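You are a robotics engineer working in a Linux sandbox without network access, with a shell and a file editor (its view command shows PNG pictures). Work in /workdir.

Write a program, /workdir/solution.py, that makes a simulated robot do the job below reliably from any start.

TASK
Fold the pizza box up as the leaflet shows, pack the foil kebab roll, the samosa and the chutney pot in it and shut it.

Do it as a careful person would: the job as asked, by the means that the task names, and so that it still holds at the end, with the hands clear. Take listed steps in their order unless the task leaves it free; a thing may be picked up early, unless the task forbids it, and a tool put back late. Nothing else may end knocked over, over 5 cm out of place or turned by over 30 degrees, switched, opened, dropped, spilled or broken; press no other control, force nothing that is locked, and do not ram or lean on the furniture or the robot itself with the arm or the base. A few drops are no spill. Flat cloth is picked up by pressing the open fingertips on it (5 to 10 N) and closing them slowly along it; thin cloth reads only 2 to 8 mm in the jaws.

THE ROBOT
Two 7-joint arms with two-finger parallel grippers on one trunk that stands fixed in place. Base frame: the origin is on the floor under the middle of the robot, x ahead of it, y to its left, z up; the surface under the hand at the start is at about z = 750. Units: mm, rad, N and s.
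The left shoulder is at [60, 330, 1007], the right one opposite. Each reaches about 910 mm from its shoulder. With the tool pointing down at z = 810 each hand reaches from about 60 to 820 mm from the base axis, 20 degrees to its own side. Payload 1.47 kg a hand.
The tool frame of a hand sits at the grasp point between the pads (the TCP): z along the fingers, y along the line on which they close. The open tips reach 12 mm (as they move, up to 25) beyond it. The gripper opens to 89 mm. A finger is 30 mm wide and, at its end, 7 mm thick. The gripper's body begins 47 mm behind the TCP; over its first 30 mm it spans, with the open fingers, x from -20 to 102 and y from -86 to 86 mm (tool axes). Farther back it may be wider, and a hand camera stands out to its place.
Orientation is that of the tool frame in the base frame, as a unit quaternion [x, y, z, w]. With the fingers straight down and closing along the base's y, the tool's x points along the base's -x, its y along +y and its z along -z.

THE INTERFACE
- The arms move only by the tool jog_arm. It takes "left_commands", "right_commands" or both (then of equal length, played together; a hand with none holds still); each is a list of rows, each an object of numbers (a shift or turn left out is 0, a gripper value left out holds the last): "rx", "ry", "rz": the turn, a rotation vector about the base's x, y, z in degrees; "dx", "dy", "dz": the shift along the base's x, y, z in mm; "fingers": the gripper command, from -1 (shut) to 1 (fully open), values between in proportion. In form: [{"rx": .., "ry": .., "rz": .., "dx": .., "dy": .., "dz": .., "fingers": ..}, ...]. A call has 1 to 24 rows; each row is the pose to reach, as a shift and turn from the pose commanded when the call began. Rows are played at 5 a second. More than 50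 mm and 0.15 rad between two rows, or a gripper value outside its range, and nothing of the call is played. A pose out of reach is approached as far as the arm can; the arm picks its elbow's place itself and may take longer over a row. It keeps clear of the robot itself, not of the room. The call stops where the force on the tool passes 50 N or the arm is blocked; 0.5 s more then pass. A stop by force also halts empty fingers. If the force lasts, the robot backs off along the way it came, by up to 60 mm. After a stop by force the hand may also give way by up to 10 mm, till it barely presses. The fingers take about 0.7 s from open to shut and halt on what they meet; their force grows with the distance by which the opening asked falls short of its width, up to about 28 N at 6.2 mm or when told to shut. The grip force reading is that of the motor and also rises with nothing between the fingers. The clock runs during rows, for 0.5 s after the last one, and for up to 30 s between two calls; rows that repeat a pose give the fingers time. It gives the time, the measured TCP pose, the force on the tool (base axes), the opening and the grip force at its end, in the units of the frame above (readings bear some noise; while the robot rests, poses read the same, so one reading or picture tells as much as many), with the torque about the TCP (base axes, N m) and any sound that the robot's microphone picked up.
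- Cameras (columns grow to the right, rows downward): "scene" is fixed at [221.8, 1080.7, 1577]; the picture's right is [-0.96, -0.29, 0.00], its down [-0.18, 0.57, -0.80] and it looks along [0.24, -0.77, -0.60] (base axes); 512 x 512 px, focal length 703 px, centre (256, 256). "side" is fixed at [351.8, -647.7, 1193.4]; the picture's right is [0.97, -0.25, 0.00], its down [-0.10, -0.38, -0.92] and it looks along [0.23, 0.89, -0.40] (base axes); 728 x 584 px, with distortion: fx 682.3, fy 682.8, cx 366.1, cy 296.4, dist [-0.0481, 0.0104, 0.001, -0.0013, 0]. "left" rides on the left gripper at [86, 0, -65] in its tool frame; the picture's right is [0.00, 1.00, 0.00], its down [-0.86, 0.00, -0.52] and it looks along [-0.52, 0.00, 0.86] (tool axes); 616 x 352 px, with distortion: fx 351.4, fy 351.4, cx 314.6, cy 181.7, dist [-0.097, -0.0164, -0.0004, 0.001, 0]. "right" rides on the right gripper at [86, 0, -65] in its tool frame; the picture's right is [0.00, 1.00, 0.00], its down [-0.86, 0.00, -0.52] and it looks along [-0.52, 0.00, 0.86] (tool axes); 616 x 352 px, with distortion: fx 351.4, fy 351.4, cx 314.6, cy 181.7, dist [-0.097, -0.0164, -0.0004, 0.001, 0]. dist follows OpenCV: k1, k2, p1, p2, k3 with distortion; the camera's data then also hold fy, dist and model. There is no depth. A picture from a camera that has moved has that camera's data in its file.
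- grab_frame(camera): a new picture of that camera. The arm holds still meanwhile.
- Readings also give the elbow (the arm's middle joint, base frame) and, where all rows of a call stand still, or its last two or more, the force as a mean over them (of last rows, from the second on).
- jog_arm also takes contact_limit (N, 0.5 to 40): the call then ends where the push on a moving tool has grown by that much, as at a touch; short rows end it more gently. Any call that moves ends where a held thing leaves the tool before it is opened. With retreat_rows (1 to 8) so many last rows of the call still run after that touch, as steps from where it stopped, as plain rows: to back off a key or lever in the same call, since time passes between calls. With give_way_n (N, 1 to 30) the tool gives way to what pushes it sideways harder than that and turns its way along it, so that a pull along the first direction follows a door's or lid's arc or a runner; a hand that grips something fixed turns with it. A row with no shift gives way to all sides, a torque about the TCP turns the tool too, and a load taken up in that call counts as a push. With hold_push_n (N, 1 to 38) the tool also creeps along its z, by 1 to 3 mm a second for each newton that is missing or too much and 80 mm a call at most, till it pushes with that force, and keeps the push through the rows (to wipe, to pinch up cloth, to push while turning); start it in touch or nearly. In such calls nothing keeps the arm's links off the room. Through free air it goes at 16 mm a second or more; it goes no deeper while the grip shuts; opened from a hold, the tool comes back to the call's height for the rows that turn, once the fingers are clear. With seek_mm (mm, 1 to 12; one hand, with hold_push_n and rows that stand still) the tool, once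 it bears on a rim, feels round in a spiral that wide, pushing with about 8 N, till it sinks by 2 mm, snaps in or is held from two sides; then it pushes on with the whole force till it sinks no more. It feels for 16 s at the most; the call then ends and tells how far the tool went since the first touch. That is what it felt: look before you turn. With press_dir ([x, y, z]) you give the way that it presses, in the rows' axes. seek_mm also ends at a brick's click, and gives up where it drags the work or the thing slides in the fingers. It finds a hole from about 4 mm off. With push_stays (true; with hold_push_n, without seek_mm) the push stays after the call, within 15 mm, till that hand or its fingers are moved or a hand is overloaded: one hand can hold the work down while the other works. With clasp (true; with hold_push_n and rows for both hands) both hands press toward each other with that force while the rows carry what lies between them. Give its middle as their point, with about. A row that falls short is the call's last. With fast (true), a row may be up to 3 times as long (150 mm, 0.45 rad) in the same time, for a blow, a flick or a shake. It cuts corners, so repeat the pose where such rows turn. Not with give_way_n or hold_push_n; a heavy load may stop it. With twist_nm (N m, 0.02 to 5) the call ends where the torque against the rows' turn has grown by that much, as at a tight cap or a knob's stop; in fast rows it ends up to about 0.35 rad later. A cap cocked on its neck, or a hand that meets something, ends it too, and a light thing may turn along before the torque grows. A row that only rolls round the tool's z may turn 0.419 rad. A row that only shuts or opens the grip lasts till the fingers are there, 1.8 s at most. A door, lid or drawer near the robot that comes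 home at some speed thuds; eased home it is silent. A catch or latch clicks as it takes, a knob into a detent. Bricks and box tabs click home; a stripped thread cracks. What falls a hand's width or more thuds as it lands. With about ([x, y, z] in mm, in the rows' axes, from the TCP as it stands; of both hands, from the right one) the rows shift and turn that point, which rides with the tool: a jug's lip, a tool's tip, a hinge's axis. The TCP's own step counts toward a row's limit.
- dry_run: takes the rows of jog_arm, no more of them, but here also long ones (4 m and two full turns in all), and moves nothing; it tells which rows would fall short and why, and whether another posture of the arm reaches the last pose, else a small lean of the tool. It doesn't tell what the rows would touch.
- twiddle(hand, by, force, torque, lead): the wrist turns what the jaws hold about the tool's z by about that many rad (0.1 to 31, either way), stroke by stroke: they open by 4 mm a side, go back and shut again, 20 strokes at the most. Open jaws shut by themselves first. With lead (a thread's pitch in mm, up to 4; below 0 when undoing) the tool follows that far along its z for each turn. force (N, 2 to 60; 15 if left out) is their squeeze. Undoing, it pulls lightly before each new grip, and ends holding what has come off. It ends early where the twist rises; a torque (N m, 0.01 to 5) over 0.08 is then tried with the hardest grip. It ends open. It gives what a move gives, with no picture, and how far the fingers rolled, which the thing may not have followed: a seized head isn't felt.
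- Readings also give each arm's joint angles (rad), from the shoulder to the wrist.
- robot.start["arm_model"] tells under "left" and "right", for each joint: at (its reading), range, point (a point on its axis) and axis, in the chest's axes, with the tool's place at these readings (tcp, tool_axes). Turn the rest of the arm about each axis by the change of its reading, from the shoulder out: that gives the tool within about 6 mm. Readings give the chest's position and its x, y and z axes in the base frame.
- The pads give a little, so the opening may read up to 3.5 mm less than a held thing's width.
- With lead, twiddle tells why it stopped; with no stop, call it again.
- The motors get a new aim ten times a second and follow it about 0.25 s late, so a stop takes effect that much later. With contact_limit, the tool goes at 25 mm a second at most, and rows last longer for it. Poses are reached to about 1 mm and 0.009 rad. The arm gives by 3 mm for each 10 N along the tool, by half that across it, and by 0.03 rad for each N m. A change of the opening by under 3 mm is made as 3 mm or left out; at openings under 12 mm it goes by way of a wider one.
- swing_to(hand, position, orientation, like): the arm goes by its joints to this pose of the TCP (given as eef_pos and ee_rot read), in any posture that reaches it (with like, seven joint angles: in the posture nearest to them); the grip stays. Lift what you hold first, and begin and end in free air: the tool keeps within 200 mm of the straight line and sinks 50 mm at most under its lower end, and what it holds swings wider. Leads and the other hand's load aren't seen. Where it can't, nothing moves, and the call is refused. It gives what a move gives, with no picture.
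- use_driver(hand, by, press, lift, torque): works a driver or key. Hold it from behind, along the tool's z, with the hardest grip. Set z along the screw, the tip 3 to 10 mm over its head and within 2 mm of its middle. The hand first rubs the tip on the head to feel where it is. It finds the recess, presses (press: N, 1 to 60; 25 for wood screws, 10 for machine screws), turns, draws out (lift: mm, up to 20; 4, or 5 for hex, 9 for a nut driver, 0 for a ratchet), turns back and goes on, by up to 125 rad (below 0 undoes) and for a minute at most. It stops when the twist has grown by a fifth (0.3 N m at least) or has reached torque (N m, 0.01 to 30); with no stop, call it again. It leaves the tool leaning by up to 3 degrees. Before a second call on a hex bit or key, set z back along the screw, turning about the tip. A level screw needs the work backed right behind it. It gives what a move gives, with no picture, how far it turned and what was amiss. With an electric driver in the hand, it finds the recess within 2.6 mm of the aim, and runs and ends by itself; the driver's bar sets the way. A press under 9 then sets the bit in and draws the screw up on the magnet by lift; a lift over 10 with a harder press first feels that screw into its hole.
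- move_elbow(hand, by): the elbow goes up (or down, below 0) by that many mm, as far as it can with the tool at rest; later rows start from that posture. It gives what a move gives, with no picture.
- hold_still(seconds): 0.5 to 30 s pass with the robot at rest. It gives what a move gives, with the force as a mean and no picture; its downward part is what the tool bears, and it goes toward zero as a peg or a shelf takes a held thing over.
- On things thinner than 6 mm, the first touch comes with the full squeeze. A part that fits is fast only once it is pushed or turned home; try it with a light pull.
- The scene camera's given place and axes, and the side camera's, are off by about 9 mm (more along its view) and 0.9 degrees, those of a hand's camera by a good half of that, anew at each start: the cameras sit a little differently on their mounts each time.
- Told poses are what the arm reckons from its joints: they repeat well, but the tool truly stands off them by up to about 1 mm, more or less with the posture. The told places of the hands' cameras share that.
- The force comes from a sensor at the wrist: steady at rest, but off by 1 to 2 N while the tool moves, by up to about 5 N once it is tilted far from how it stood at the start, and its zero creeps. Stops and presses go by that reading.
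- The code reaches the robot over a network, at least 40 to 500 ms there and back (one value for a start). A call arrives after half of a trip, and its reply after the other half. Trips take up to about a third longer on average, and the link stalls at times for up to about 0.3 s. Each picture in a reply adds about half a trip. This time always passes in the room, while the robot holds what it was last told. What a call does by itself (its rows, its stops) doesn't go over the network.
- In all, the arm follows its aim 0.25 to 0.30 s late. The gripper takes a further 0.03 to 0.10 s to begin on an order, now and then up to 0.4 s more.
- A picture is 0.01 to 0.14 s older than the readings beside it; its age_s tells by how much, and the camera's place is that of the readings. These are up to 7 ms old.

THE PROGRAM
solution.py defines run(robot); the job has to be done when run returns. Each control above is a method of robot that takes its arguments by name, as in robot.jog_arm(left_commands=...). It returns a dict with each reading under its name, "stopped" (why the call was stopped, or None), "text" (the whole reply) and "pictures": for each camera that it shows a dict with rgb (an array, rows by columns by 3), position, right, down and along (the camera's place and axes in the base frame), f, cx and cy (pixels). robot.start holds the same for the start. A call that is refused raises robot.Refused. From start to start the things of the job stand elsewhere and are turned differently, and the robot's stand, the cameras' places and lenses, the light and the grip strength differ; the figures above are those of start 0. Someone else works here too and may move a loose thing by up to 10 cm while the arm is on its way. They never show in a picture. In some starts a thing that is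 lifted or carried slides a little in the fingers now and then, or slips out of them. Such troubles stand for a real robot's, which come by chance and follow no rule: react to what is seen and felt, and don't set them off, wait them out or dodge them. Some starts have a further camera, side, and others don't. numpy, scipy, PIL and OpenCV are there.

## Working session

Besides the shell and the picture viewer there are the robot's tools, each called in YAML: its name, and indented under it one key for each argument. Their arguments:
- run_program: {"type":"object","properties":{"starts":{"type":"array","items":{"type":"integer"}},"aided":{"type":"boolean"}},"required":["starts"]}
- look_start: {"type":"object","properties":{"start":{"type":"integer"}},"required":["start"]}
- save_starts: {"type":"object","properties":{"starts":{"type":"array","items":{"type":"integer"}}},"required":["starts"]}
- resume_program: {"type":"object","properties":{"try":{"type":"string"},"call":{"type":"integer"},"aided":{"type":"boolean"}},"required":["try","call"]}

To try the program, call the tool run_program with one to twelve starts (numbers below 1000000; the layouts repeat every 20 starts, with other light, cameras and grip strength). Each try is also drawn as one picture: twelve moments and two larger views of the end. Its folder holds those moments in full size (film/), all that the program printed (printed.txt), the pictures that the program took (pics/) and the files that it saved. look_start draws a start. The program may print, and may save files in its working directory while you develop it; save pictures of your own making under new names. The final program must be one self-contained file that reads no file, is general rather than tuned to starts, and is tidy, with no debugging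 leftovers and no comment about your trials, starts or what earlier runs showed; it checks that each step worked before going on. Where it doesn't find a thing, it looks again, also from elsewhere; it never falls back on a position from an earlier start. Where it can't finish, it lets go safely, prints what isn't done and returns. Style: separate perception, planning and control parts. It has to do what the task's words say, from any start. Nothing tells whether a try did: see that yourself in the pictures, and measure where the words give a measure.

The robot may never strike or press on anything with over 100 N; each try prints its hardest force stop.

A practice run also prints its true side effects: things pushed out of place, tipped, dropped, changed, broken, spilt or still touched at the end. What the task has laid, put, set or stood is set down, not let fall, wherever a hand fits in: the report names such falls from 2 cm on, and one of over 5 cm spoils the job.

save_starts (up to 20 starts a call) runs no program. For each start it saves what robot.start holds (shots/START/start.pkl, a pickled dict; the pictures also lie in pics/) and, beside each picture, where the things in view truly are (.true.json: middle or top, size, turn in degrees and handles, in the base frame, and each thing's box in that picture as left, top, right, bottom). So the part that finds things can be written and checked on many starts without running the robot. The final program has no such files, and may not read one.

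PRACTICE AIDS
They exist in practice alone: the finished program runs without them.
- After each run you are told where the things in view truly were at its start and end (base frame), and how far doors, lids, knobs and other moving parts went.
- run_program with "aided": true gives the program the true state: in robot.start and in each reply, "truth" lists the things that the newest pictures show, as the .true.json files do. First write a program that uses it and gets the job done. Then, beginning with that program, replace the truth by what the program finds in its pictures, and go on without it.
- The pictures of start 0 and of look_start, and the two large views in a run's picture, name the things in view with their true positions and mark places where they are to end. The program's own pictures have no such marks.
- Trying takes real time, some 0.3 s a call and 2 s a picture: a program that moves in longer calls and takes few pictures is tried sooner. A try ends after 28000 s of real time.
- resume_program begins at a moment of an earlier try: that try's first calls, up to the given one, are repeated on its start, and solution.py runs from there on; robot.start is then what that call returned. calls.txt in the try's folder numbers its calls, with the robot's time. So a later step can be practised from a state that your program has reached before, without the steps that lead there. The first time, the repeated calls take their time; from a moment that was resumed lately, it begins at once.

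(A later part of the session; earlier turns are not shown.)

View /workdir/v/scenes0.png

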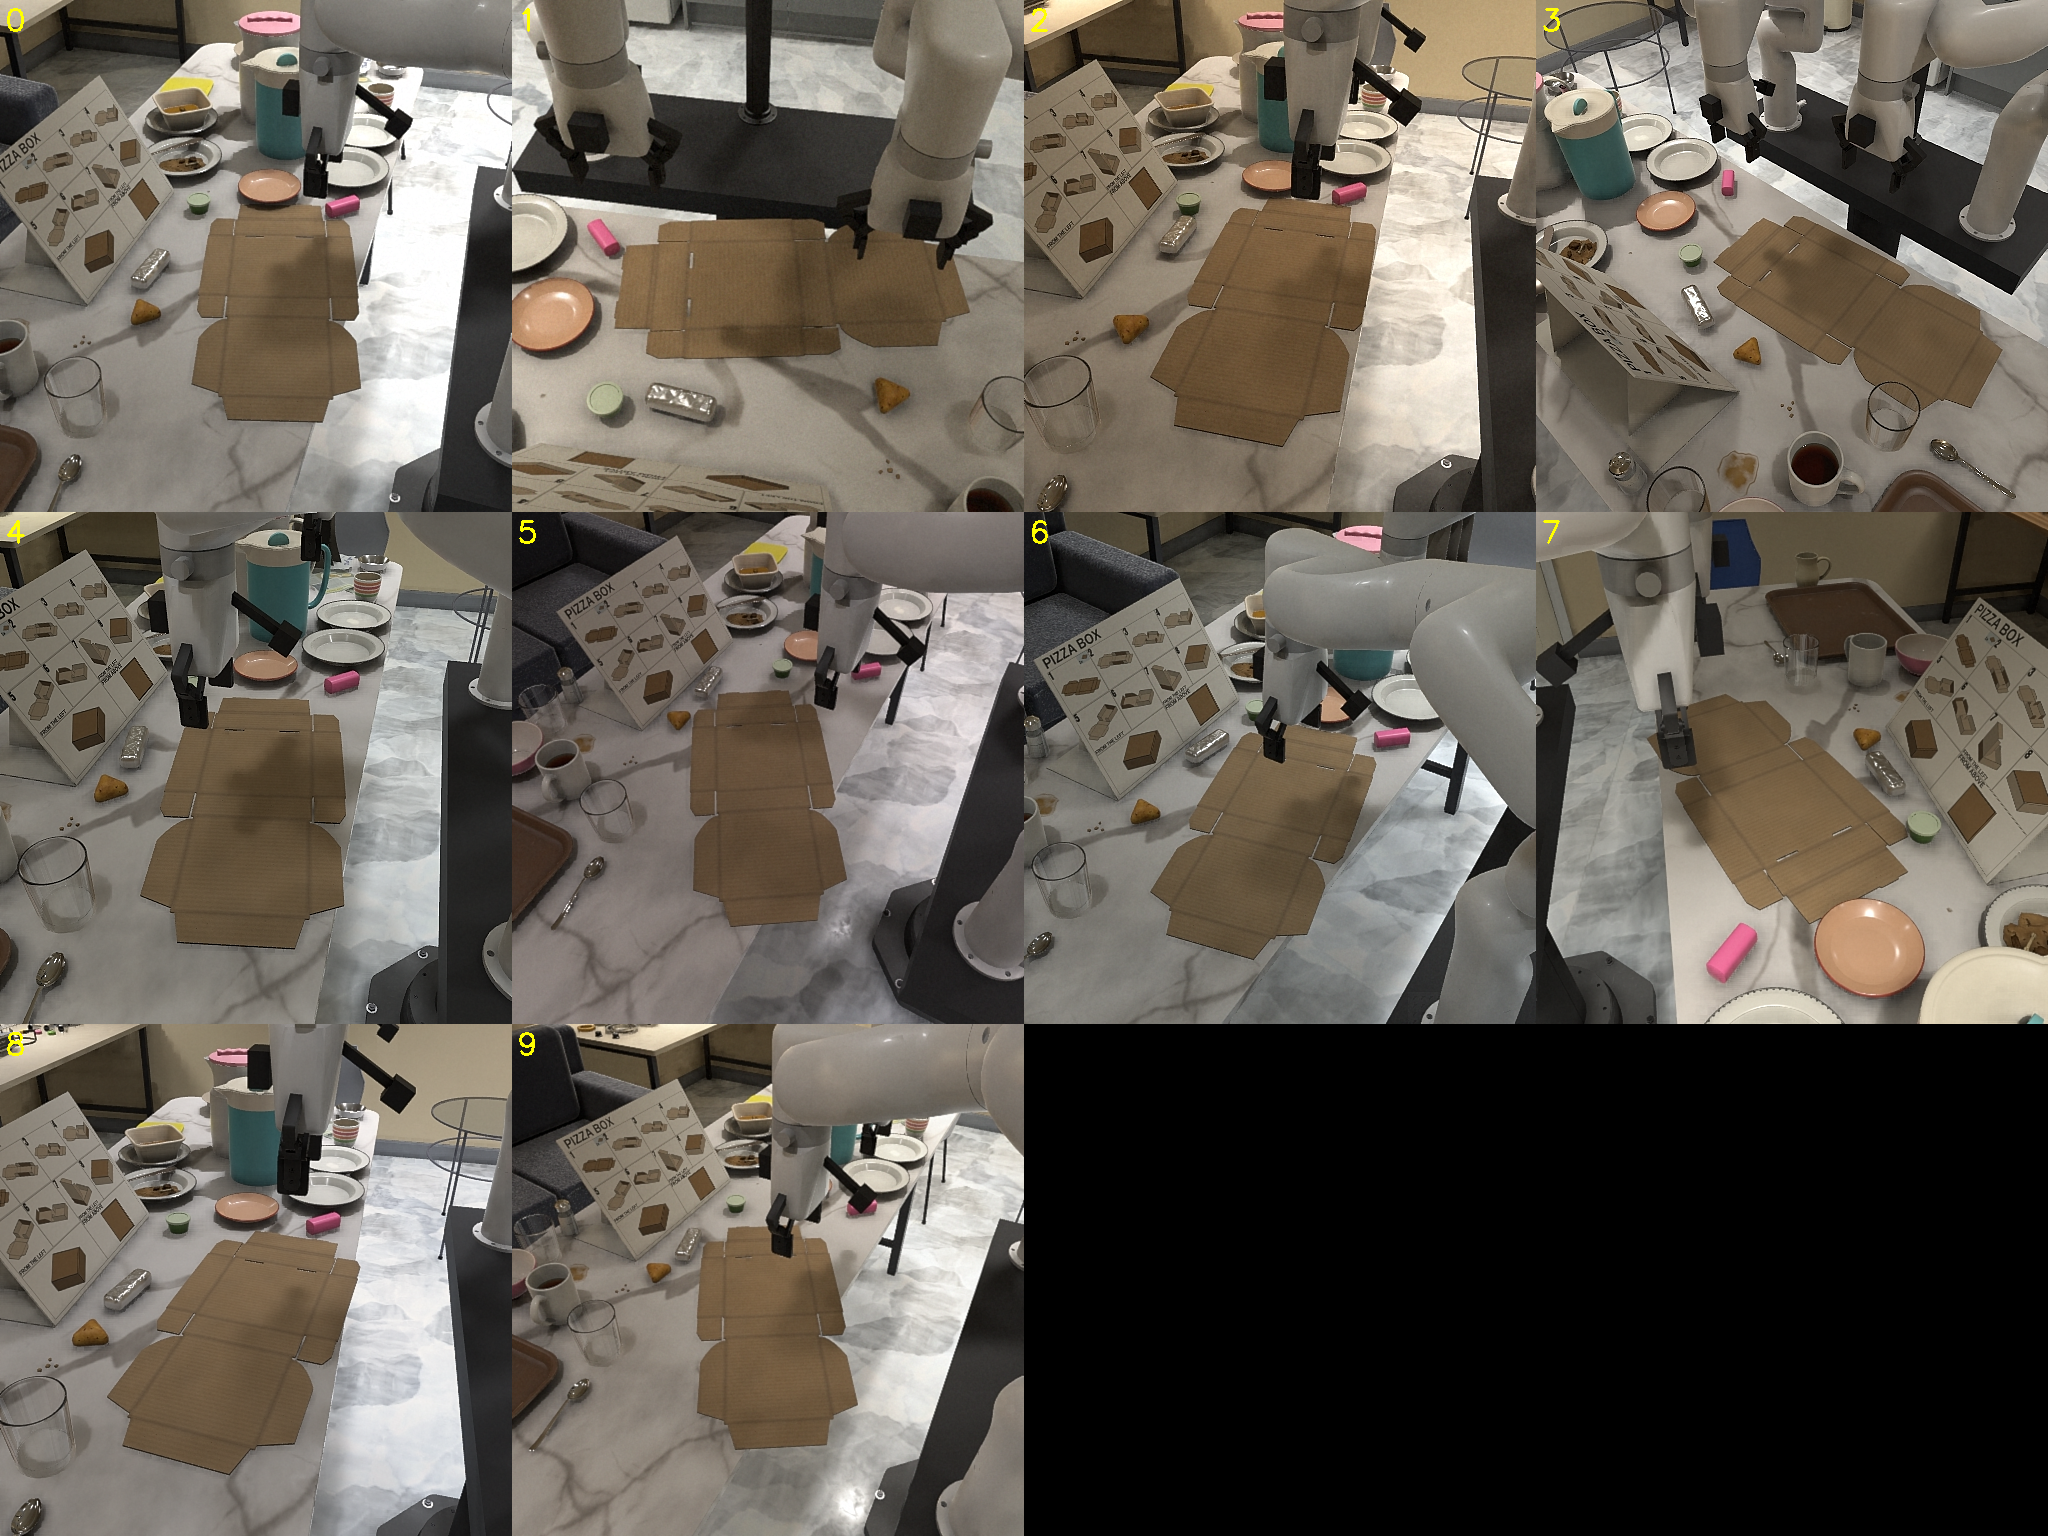

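View /workdir/v/scenes10.png

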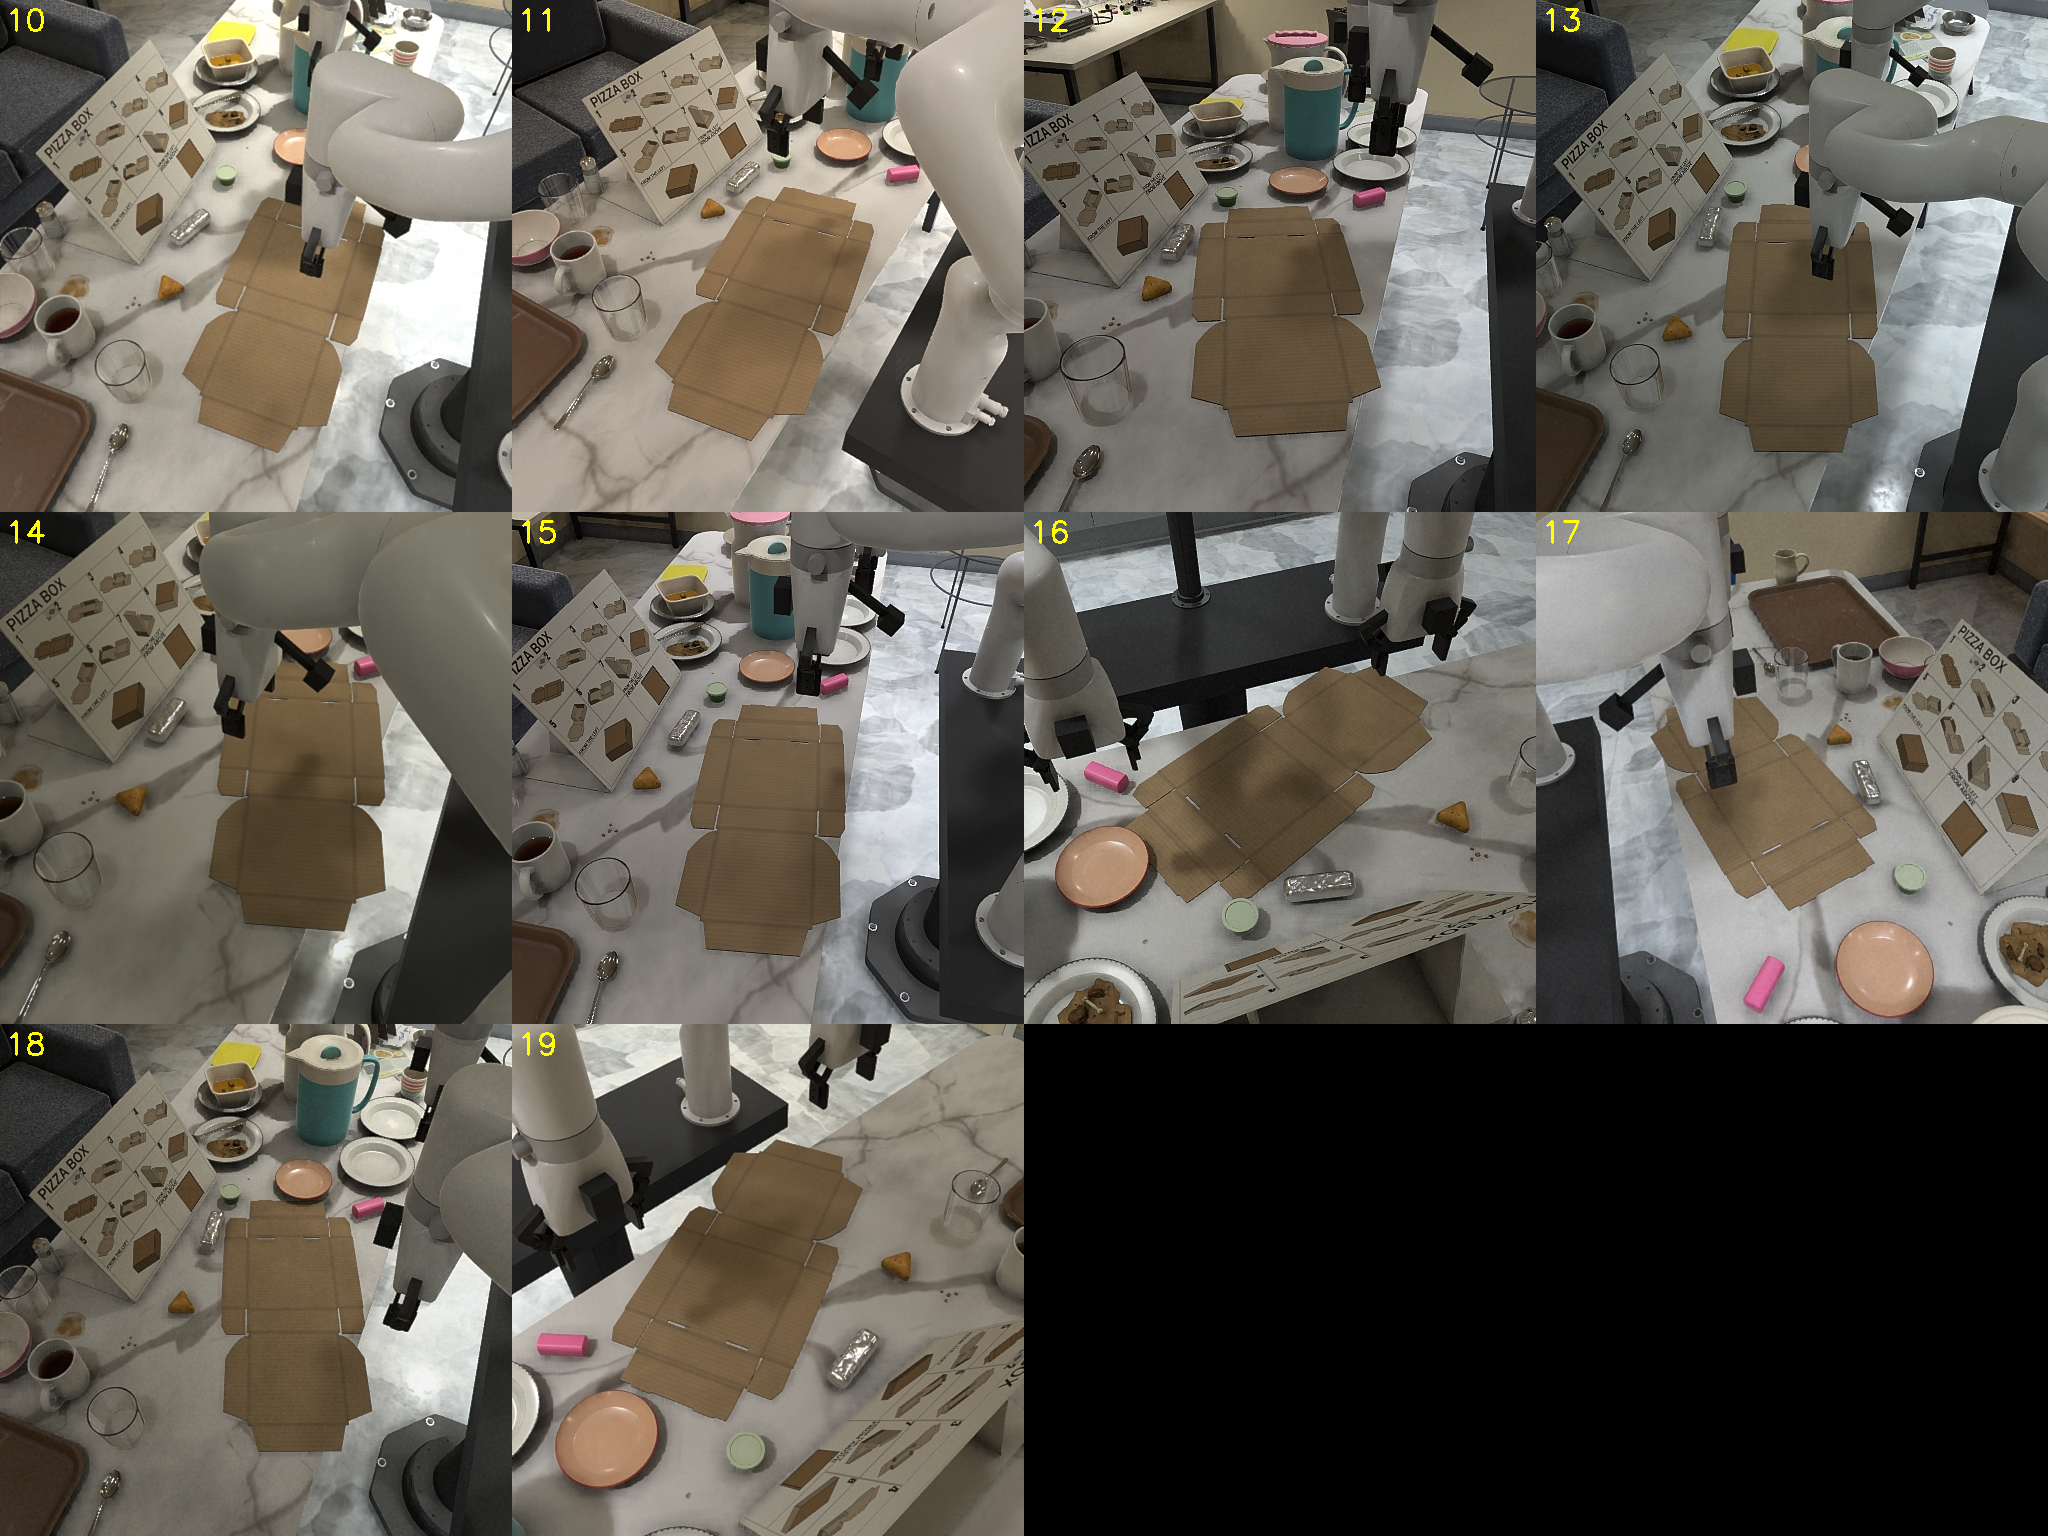

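```bash
cd /workdir; cat > solution.py <<'EOF'
import numpy as np, cv2, pickle
from scipy.spatial.transform import Rotation as R

def frame(z, y):
    z=np.array(z,float); z/=np.linalg.norm(z)
    y=np.array(y,float); y-=z*(y@z); y/=np.linalg.norm(y)
    return np.column_stack([np.cross(y,z),y,z])

def run(robot):
    log=[]
    def go(hand,p,M):
        r=robot.swing_to(hand=hand,position=list(map(float,p)),orientation=list(map(float,R.from_matrix(M).as_quat())))
        print(r['text'])
        return r
    def shot(cam,name):
        r=robot.grab_frame(camera=cam)
        log.append((name,r))
        print(r['text'])
    print(robot.start.get('truth'))
    print([a for a in dir(robot) if not a.startswith('_')])
    r=robot.jog_arm(right_commands=[{'dx':-20*i,'dy':-20*i,'dz':15*i} for i in range(1,6)])
    print(r.keys(), r['pictures'].keys()); print(r['text'])
    # leaflet
    for y in (120,20,-80):
        go('left',(730,y,960),frame((0.35,0,-1),(0,1,0)))
        shot('left',f'leaf{y}')
    for p in ((560,300,900),(600,170,900),(620,50,900),(640,-70,900),(520,-90,900),(500,30,900),(480,150,900),(440,290,900)):
        go('left',p,frame((-0.45,0,-1),(0,1,0)))
        shot('left',f'top{p}')
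    pickle.dump(log,open('log.pkl','wb'))
EOF
```

```text
(no output)
```

run_program:
  starts: [0]
  aided: true

```text
start 0: the program crashed; ended at 7 s after 6 calls; force stops 0; side effects: none; picture: runs/002_start0/film.png
truly, at the start (base frame, mm): pizza box middle [503.0, 51.0, 751.0], turned 15.0 degrees; foil kebab roll middle [725.0, 146.0, 764.0], turned -95.0 degrees; pizza box inside top [503.0, 52.0, 753.0], turned 15.0 degrees; samosa middle [682.0, 258.0, 764.0], turned 103.0 degrees; chutney pot middle [718.0, -86.0, 764.0], turned -30.0 degrees; toothpick holder middle [429.0, -161.0, 764.0], turned -46.0 degrees; holder cap middle [405.0, -184.0, 764.0], turned -49.0 degrees; pizza box left front ear middle [421.0, -98.0, 751.0], turned to -0.0 degrees (shut 90.0, open 0.0); pizza box inner wall middle [551.0, -126.0, 751.0], turned to -0.0 degrees (shut 90.0, open 0.0); pizza box wall top middle [543.0, -97.0, 751.0], turned to -0.0 degrees (shut 90.0, open 0.0); pizza box front wall middle [535.0, -68.0, 751.0], turned to -0.0 degrees (shut 90.0, open 0.0); curry plate middle [446.0, -317.0, 764.0], turned -50.0 degrees; peach saucer middle [595.0, -195.0, 761.0], turned -90.0 degrees; jug lid middle [632.0, -402.0, 970.0], turned 28.0 degrees; pizza box left side middle [389.0, 20.0, 751.0], turned to 0.0 degrees (shut 90.0, open 0.0); pizza box left lid wing middle [336.0, 259.0, 751.0], turned to 0.0 degrees (shut 90.0, open 0.0)
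truly, at the end (base frame, mm): pizza box middle [503.0, 51.0, 751.0], turned 15.0 degrees; foil kebab roll middle [725.0, 146.0, 764.0], turned -95.0 degrees; pizza box inside top [503.0, 52.0, 753.0], turned 15.0 degrees; samosa middle [682.0, 258.0, 764.0], turned 103.0 degrees; chutney pot middle [718.0, -86.0, 764.0], turned -30.0 degrees; box leaflet middle [889.0, 65.0, 878.0], turned -90.0 degrees; pizza box right front ear middle [649.0, -37.0, 751.0], turned to -0.0 degrees (shut 90.0, open 0.0); pizza box right side middle [617.0, 81.0, 751.0], turned to 0.0 degrees (shut 90.0, open 0.0); pizza box front wall middle [535.0, -68.0, 751.0], turned to -0.0 degrees (shut 90.0, open 0.0); pizza box wall top middle [543.0, -97.0, 751.0], turned to -0.0 degrees (shut 90.0, open 0.0); pizza box right back ear middle [585.0, 200.0, 751.0], turned to 0.0 degrees (shut 90.0, open 0.0); pizza box inner wall middle [551.0, -126.0, 751.0], turned to -0.0 degrees (shut 90.0, open 0.0); chicken scrap middle [780.0, -232.0, 765.0], turned -117.0 degrees; peach saucer middle [595.0, -195.0, 761.0], turned -90.0 degrees; chicken bone middle [795.0, -239.0, 766.0], turned -142.0 degrees; flatbread piece middle [815.0, -242.0, 758.0]
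truly, parts that move: pizza box left front ear turns from 90 (shut) to 0 (open) degrees: -0 at the start, -0 to -0 on the way, -0 at the end; pizza box inner wall turns from 90 (shut) to 0 (open) degrees: -0 at the start, -0 to -0 on the way, -0 at the end; pizza box wall top turns from 90 (shut) to 0 (open) degrees: -0 at the start, -0 to -0 on the way, -0 at the end; pizza box front wall turns from 90 (shut) to 0 (open) degrees: -0 at the start, -0 to -0 on the way, -0 at the end; pizza box left side turns from 90 (shut) to 0 (open) degrees: 0 at the start, 0 to 0 on the way, 0 at the end; pizza box left lid wing turns from 90 (shut) to 0 (open) degrees: 0 at the start, 0 to 0 on the way, 0 at the end; pizza box lid turns from 90 (shut) to 0 (open) degrees: 0 at the start, 0 to 0 on the way, 0 at the end; pizza box left back ear turns from 90 (shut) to 0 (open) degrees: 0 at the start, 0 to 0 on the way, 0 at the end
_joint angles: [1.211, -0.826, -0.555, 2.182, -0.4, 1.688, -2.379]
right_elbow: [21.1, -513.1, 1239.0]
right joints allow a turn about the tool's z of: [6.283, -1.745]
chest position: [-0.0, 0.2, 1007.0]
chest axes: [[1.0, -0.0001, 0.0], [0.0001, 1.0, -0.0001], [0.0, 0.0001, 1.0]]
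t: 4.2
left_eef_pos: [729.8, 120.1, 960.0]
left_ee_rot: [0.0, 0.986, 0.001, 0.166]
left_ft_force: [0.6, 0.1, 0.6]
left_moment: [-0.02, 0.13, -0.01]
left_finger_gap: 88.8
left_gripper_force: 0.1
left_joint angles: [-0.126, 0.691, 0.681, 1.323, -0.644, 1.002, -2.485]
left_elbow: [281.1, 325.0, 1206.9]
right_eef_pos: [337.2, -252.8, 1104.7]
right_ee_rot: [0.001, 1.0, 0.001, 0.0]
right_ft_force: [0.2, -0.3, 0.0]
right_moment: [0.05, 0.03, 0.0]
right_finger_gap: 88.8
right_gripper_force: 0.2
right_joint angles: [1.211, -0.822, -0.557, 2.18, -0.4, 1.691, -2.379]
right_elbow: [20.9, -511.8, 1239.0]
chest position: [0.1, 0.2, 1007.0]
chest axes: [[1.0, 0.0001, 0.0], [-0.0001, 1.0, 0.0], [0.0, 0.0, 1.0]]
taken
t: 6.1
left_eef_pos: [730.8, 21.0, 960.5]
left_ee_rot: [0.0, 0.986, 0.001, 0.169]
left_ft_force: [0.5, -0.1, -0.1]
left_moment: [-0.01, 0.07, -0.01]
left_finger_gap: 88.8
left_gripper_force: 0.0
left_joint angles: [0.148, 0.855, 0.621, 1.016, -0.696, 1.138, -2.395]
left_elbow: [302.0, 263.1, 1167.2]
right_eef_pos: [337.0, -253.3, 1104.8]
right_ee_rot: [0.001, 1.0, 0.0, 0.0]
right_ft_force: [0.1, -0.1, -0.2]
right_moment: [0.0, 0.02, 0.0]
right_finger_gap: 88.8
right_gripper_force: 0.1
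right_joint angles: [1.211, -0.822, -0.555, 2.18, -0.4, 1.693, -2.379]
right_elbow: [20.9, -511.8, 1239.0]
chest position: [0.1, -0.0, 1007.0]
chest axes: [[1.0, -0.0001, -0.0001], [0.0001, 1.0, 0.0], [0.0001, 0.0, 1.0]]
taken
Traceback (most recent call last):
  File "solution.py", line 25, in run
    go('left',(730,y,960),frame((0.35,0,-1),(0,1,0)))
    ~~^^^^^^^^^^^^^^^^^^^^^^^^^^^^^^^^^^^^^^^^^^^^^^^
  File "solution.py", line 12, in go
    r=robot.swing_to(hand=hand,position=list(map(float,p)),orientation=list(map(float,R.from_matrix(M).as_quat())))
Refused: it found no way there; nothing moved
```

```bash
cd /workdir; ls -R runs/002_start0; cat runs/002_start0/calls.txt; head -c 5000 runs/002_start0/printed.txt | tail -c 1800
```

```text
runs/002_start0:
calls.txt
film
film.png
pics
printed.txt
solution.py

runs/002_start0/film:
00_0s.png
01_0s.png
02_0s.png
03_6s.png
04_6s.png
05_6s.png
06_6s.png
07_6s.png
08_6s.png
09_7s.png
10_7s.png
11_7s.png

runs/002_start0/pics:
000_left.json
000_left.png
000_right.json
000_right.png
000_scene.json
000_scene.png
000_side.json
000_side.png
003_left.json
003_left.png
006_left.json
006_left.png
1 1.7 s jog_arm
2 4.2 s swing_to
3 4.6 s grab_frame
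4 6.1 s swing_to
5 6.5 s grab_frame

left_finger_gap: 88.8
left_gripper_force: 0.0
left_joint angles: [1.023, -0.613, -0.564, 2.131, -0.311, 1.548, -2.588]
left_elbow: [15.0, 456.9, 1272.1]
right_eef_pos: [337.3, -252.8, 1105.0]
right_ee_rot: [0.002, 1.0, 0.002, 0.002]
right_ft_force: [0.5, 0.4, -0.2]
right_moment: [-0.06, 0.07, 0.0]
right_finger_gap: 88.8
right_gripper_force: 0.0
right_joint angles: [1.211, -0.826, -0.555, 2.182, -0.4, 1.688, -2.379]
right_elbow: [21.1, -513.1, 1239.0]
right joints allow a turn about the tool's z of: [6.283, -1.745]
chest position: [-0.0, 0.2, 1007.0]
chest axes: [[1.0, -0.0001, 0.0], [0.0001, 1.0, -0.0001], [0.0, 0.0001, 1.0]]
t: 4.2
left_eef_pos: [729.8, 120.1, 960.0]
left_ee_rot: [0.0, 0.986, 0.001, 0.166]
left_ft_force: [0.6, 0.1, 0.6]
left_moment: [-0.02, 0.13, -0.01]
left_finger_gap: 88.8
left_gripper_force: 0.1
left_joint angles: [-0.126, 0.691, 0.681, 1.323, -0.644, 1.002, -2.485]
left_elbow: [281.1, 325.0, 1206.9]
right_eef_pos: [337.2, -252.8, 1104.7]
right_ee_rot: [0.001, 1.0, 0.001, 0.0]
right_ft_force: [0.2, -0.3, 0.0]
right_moment: [0.05, 0.03, 0.0]
right_finger_gap: 88.8
right_gripper_force: 0.2
right_joint angles: [1.211, -0.822, -0.557, 2.18, -0.4, 1.691, -2.379]
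right_elbow: [20.9, -511.8, 1239.0]
chest position: [0.1, 0.2, 1007.0]
chest axes: [[1.0, 0.0001, 0.0], [-0.0001, 1.0, 0.0], [0.0, 0.0, 1.0]]
taken
t: 6.1
left_eef_pos: [730.8, 21.0, 960.5]
left_ee_rot: [0.0, 0.986, 0.001, 0.169]
left_ft_force: [0.5, -0.1, -0.1]
left_moment: [-0.01, 0.07, -0.01]
left_finger_gap: 88.8
left_gripper_force: 0.0
left_joint angles: [0.148, 0.855, 0.621, 1.016, -0.696, 1.138, -2.395]
left_elbow: [302.0, 263.1, 1167.2]
right_eef_pos: [337.0, -253.3, 1104.8]
right_ee_rot: [0.001, 1.0, 0.0, 0.0]
right_ft_force: [0.1, -0.1, -0.2]
right_moment: [0.0, 0.02, 0.0]
right_finger
```

```bash
cd /workdir; python3 -c "
import cv2,numpy as np
a=[cv2.resize(cv2.imread(f'runs/002_start0/pics/{n}_left.png'),None,fx=2,fy=2,interpolation=cv2.INTER_CUBIC)[::-1,::-1] for n in ('003','006')]
cv2.imwrite('v/a.png',np.vstack(a))"
```

```text
(no output)
```

View /workdir/v/a.png

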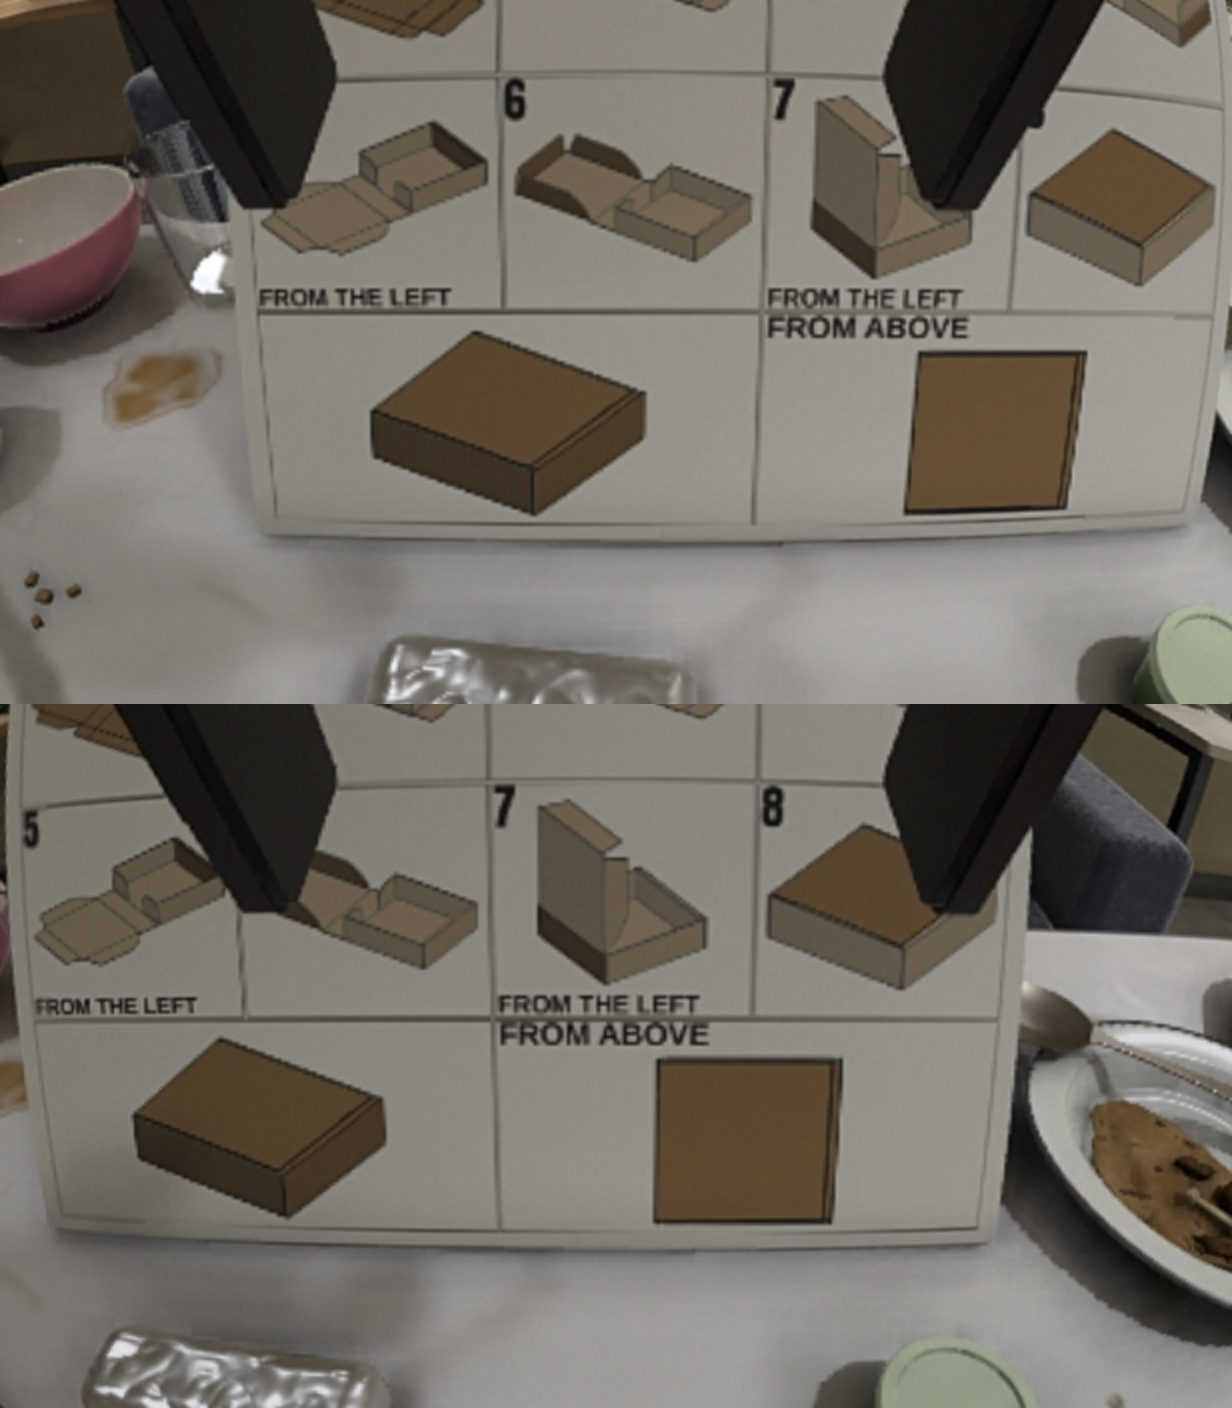

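```bash
cd /workdir; python3 - <<'EOF'
s=open('solution.py').read()
s=s.replace("""    for y in (120,20,-80):
        go('left',(730,y,960),frame((0.35,0,-1),(0,1,0)))
""","""    for y in (170,90,0):
        go('left',(810,y,1050),frame((0.55,0,-1),(0,1,0)))
""").replace("        print(r['text'])\n","").replace("print(robot.start.get('truth'))","")
s=s.replace("""        r=robot.swing_to(hand=hand,position=list(map(float,p)),orientation=list(map(float,R.from_matrix(M).as_quat())))
        return r
""","""        try: return robot.swing_to(hand=hand,position=list(map(float,p)),orientation=list(map(float,R.from_matrix(M).as_quat())))
        except robot.Refused as e: print(p,e)
""")
s=s.replace("; print(r['text'])","")
open('solution.py','w').write(s)
EOF
```

```text
(no output)
```

run_program:
  starts: [0]
  aided: true

```text
start 0: the program ran to its end; ended at 25 s after 23 calls; force stops 0; side effects: none; picture: runs/003_start0/film.png
truly, at the start (base frame, mm): pizza box middle [503.0, 51.0, 751.0], turned 15.0 degrees; foil kebab roll middle [725.0, 146.0, 764.0], turned -95.0 degrees; pizza box inside top [503.0, 52.0, 753.0], turned 15.0 degrees; samosa middle [682.0, 258.0, 764.0], turned 103.0 degrees; chutney pot middle [718.0, -86.0, 764.0], turned -30.0 degrees; toothpick holder middle [429.0, -161.0, 764.0], turned -46.0 degrees; holder cap middle [405.0, -184.0, 764.0], turned -49.0 degrees; pizza box left front ear middle [421.0, -98.0, 751.0], turned to -0.0 degrees (shut 90.0, open 0.0); pizza box inner wall middle [551.0, -126.0, 751.0], turned to -0.0 degrees (shut 90.0, open 0.0); pizza box wall top middle [543.0, -97.0, 751.0], turned to -0.0 degrees (shut 90.0, open 0.0); pizza box front wall middle [535.0, -68.0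, 751.0], turned to -0.0 degrees (shut 90.0, open 0.0); curry plate middle [446.0, -317.0, 764.0], turned -50.0 degrees; peach saucer middle [595.0, -195.0, 761.0], turned -90.0 degrees; jug lid middle [632.0, -402.0, 970.0], turned 28.0 degrees; pizza box left side middle [389.0, 20.0, 751.0], turned to 0.0 degrees (shut 90.0, open 0.0); pizza box left lid wing middle [336.0, 259.0, 751.0], turned to 0.0 degrees (shut 90.0, open 0.0)
truly, at the end (base frame, mm): pizza box middle [503.0, 51.0, 751.0], turned 15.0 degrees; foil kebab roll middle [725.0, 146.0, 764.0], turned -95.0 degrees; pizza box inside top [503.0, 52.0, 753.0], turned 15.0 degrees; samosa middle [682.0, 258.0, 764.0], turned 103.0 degrees; chutney pot middle [718.0, -86.0, 764.0], turned -30.0 degrees; pizza box lid middle [441.0, 284.0, 751.0], turned to 0.0 degrees (shut 90.0, open 0.0); pizza box right lid wing middle [544.0, 315.0, 751.0], turned to 0.0 degrees (shut 90.0, open 0.0); pizza box lid flap middle [411.0, 393.0, 751.0], turned to 0.0 degrees (shut 90.0, open 0.0); pizza box left lid wing middle [336.0, 259.0, 751.0], turned to 0.0 degrees (shut 90.0, open 0.0); pizza box back wall middle [471.0, 170.0, 751.0], turned to -0.0 degrees (shut 90.0, open 0.0); pizza box right back ear middle [585.0, 200.0, 751.0], turned to 0.0 degrees (shut 90.0, open 0.0); pizza box left back ear middle [357.0, 138.0, 751.0], turned to 0.0 degrees (shut 90.0, open 0.0); pizza box right side middle [617.0, 81.0, 751.0], turned to 0.0 degrees (shut 90.0, open 0.0); pizza box left side middle [389.0, 20.0, 751.0], turned to 0.0 degrees (shut 90.0, open 0.0); tumbler middle [680.0, 495.0, 796.0], turned -90.0 degrees; jug lid middle [632.0, -402.0, 970.0], turned 28.0 degrees
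truly, parts that move: pizza box left front ear turns from 90 (shut) to 0 (open) degrees: -0 at the start, -0 to -0 on the way, -0 at the end; pizza box inner wall turns from 90 (shut) to 0 (open) degrees: -0 at the start, -0 to -0 on the way, -0 at the end; pizza box wall top turns from 90 (shut) to 0 (open) degrees: -0 at the start, -0 to -0 on the way, -0 at the end; pizza box front wall turns from 90 (shut) to 0 (open) degrees: -0 at the start, -0 to -0 on the way, -0 at the end; pizza box left side turns from 90 (shut) to 0 (open) degrees: 0 at the start, 0 to 0 on the way, 0 at the end; pizza box left lid wing turns from 90 (shut) to 0 (open) degrees: 0 at the start, 0 to 0 on the way, 0 at the end; pizza box lid turns from 90 (shut) to 0 (open) degrees: 0 at the start, 0 to 0 on the way, 0 at the end; pizza box left back ear turns from 90 (shut) to 0 (open) degrees: 0 at the start, 0 to 0 on the way, 0 at the end
['Refused', 'start']
dict_keys(['stopped', 'text', 't', 'left_eef_pos', 'left_ee_rot', 'left_ft_force', 'left_moment', 'left_finger_gap', 'left_gripper_force', 'left_joint angles', 'left_elbow', 'right_eef_pos', 'right_ee_rot', 'right_ft_force', 'right_moment', 'right_finger_gap', 'right_gripper_force', 'right_joint angles', 'right_elbow', "right joints allow a turn about the tool's z of", 'chest position', 'chest axes', 'truth', 'pictures']) dict_keys([])
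(810, 0, 1050) it found no way there; nothing moved
(620, 50, 900) it found no way there; nothing moved
(640, -70, 900) it found no way there; nothing moved
```

```bash
cd /workdir; ls runs/003_start0/ runs/003_start0/pics; ls; python3 -c "
import cv2,numpy as np,glob
f=sorted(glob.glob('runs/003_start0/pics/*_left.png'))[1:]
a=[cv2.resize(cv2.imread(n),None,fx=2,fy=2,interpolation=cv2.INTER_CUBIC)[::-1,::-1] for n in f[:2]]
cv2.imwrite('v/a.png',np.vstack(a))
a=[cv2.imread(n) for n in f[3:]]
cv2.imwrite('v/b.png',np.vstack([np.hstack(a[i:i+2]) for i in range(0,8,2)]))
"
```

```text
runs/003_start0/:
calls.txt
film
film.png
log.pkl
pics
printed.txt
solution.py

runs/003_start0/pics:
000_left.json
000_left.png
000_right.json
000_right.png
000_scene.json
000_scene.png
000_side.json
000_side.png
003_left.json
003_left.png
006_left.json
006_left.png
008_left.json
008_left.png
010_left.json
010_left.png
013_left.json
013_left.png
015_left.json
015_left.png
017_left.json
017_left.png
019_left.json
019_left.png
022_left.json
022_left.png
024_left.json
024_left.png
027_left.json
027_left.png
pics
runs
shots
solution.py
start0
v
```

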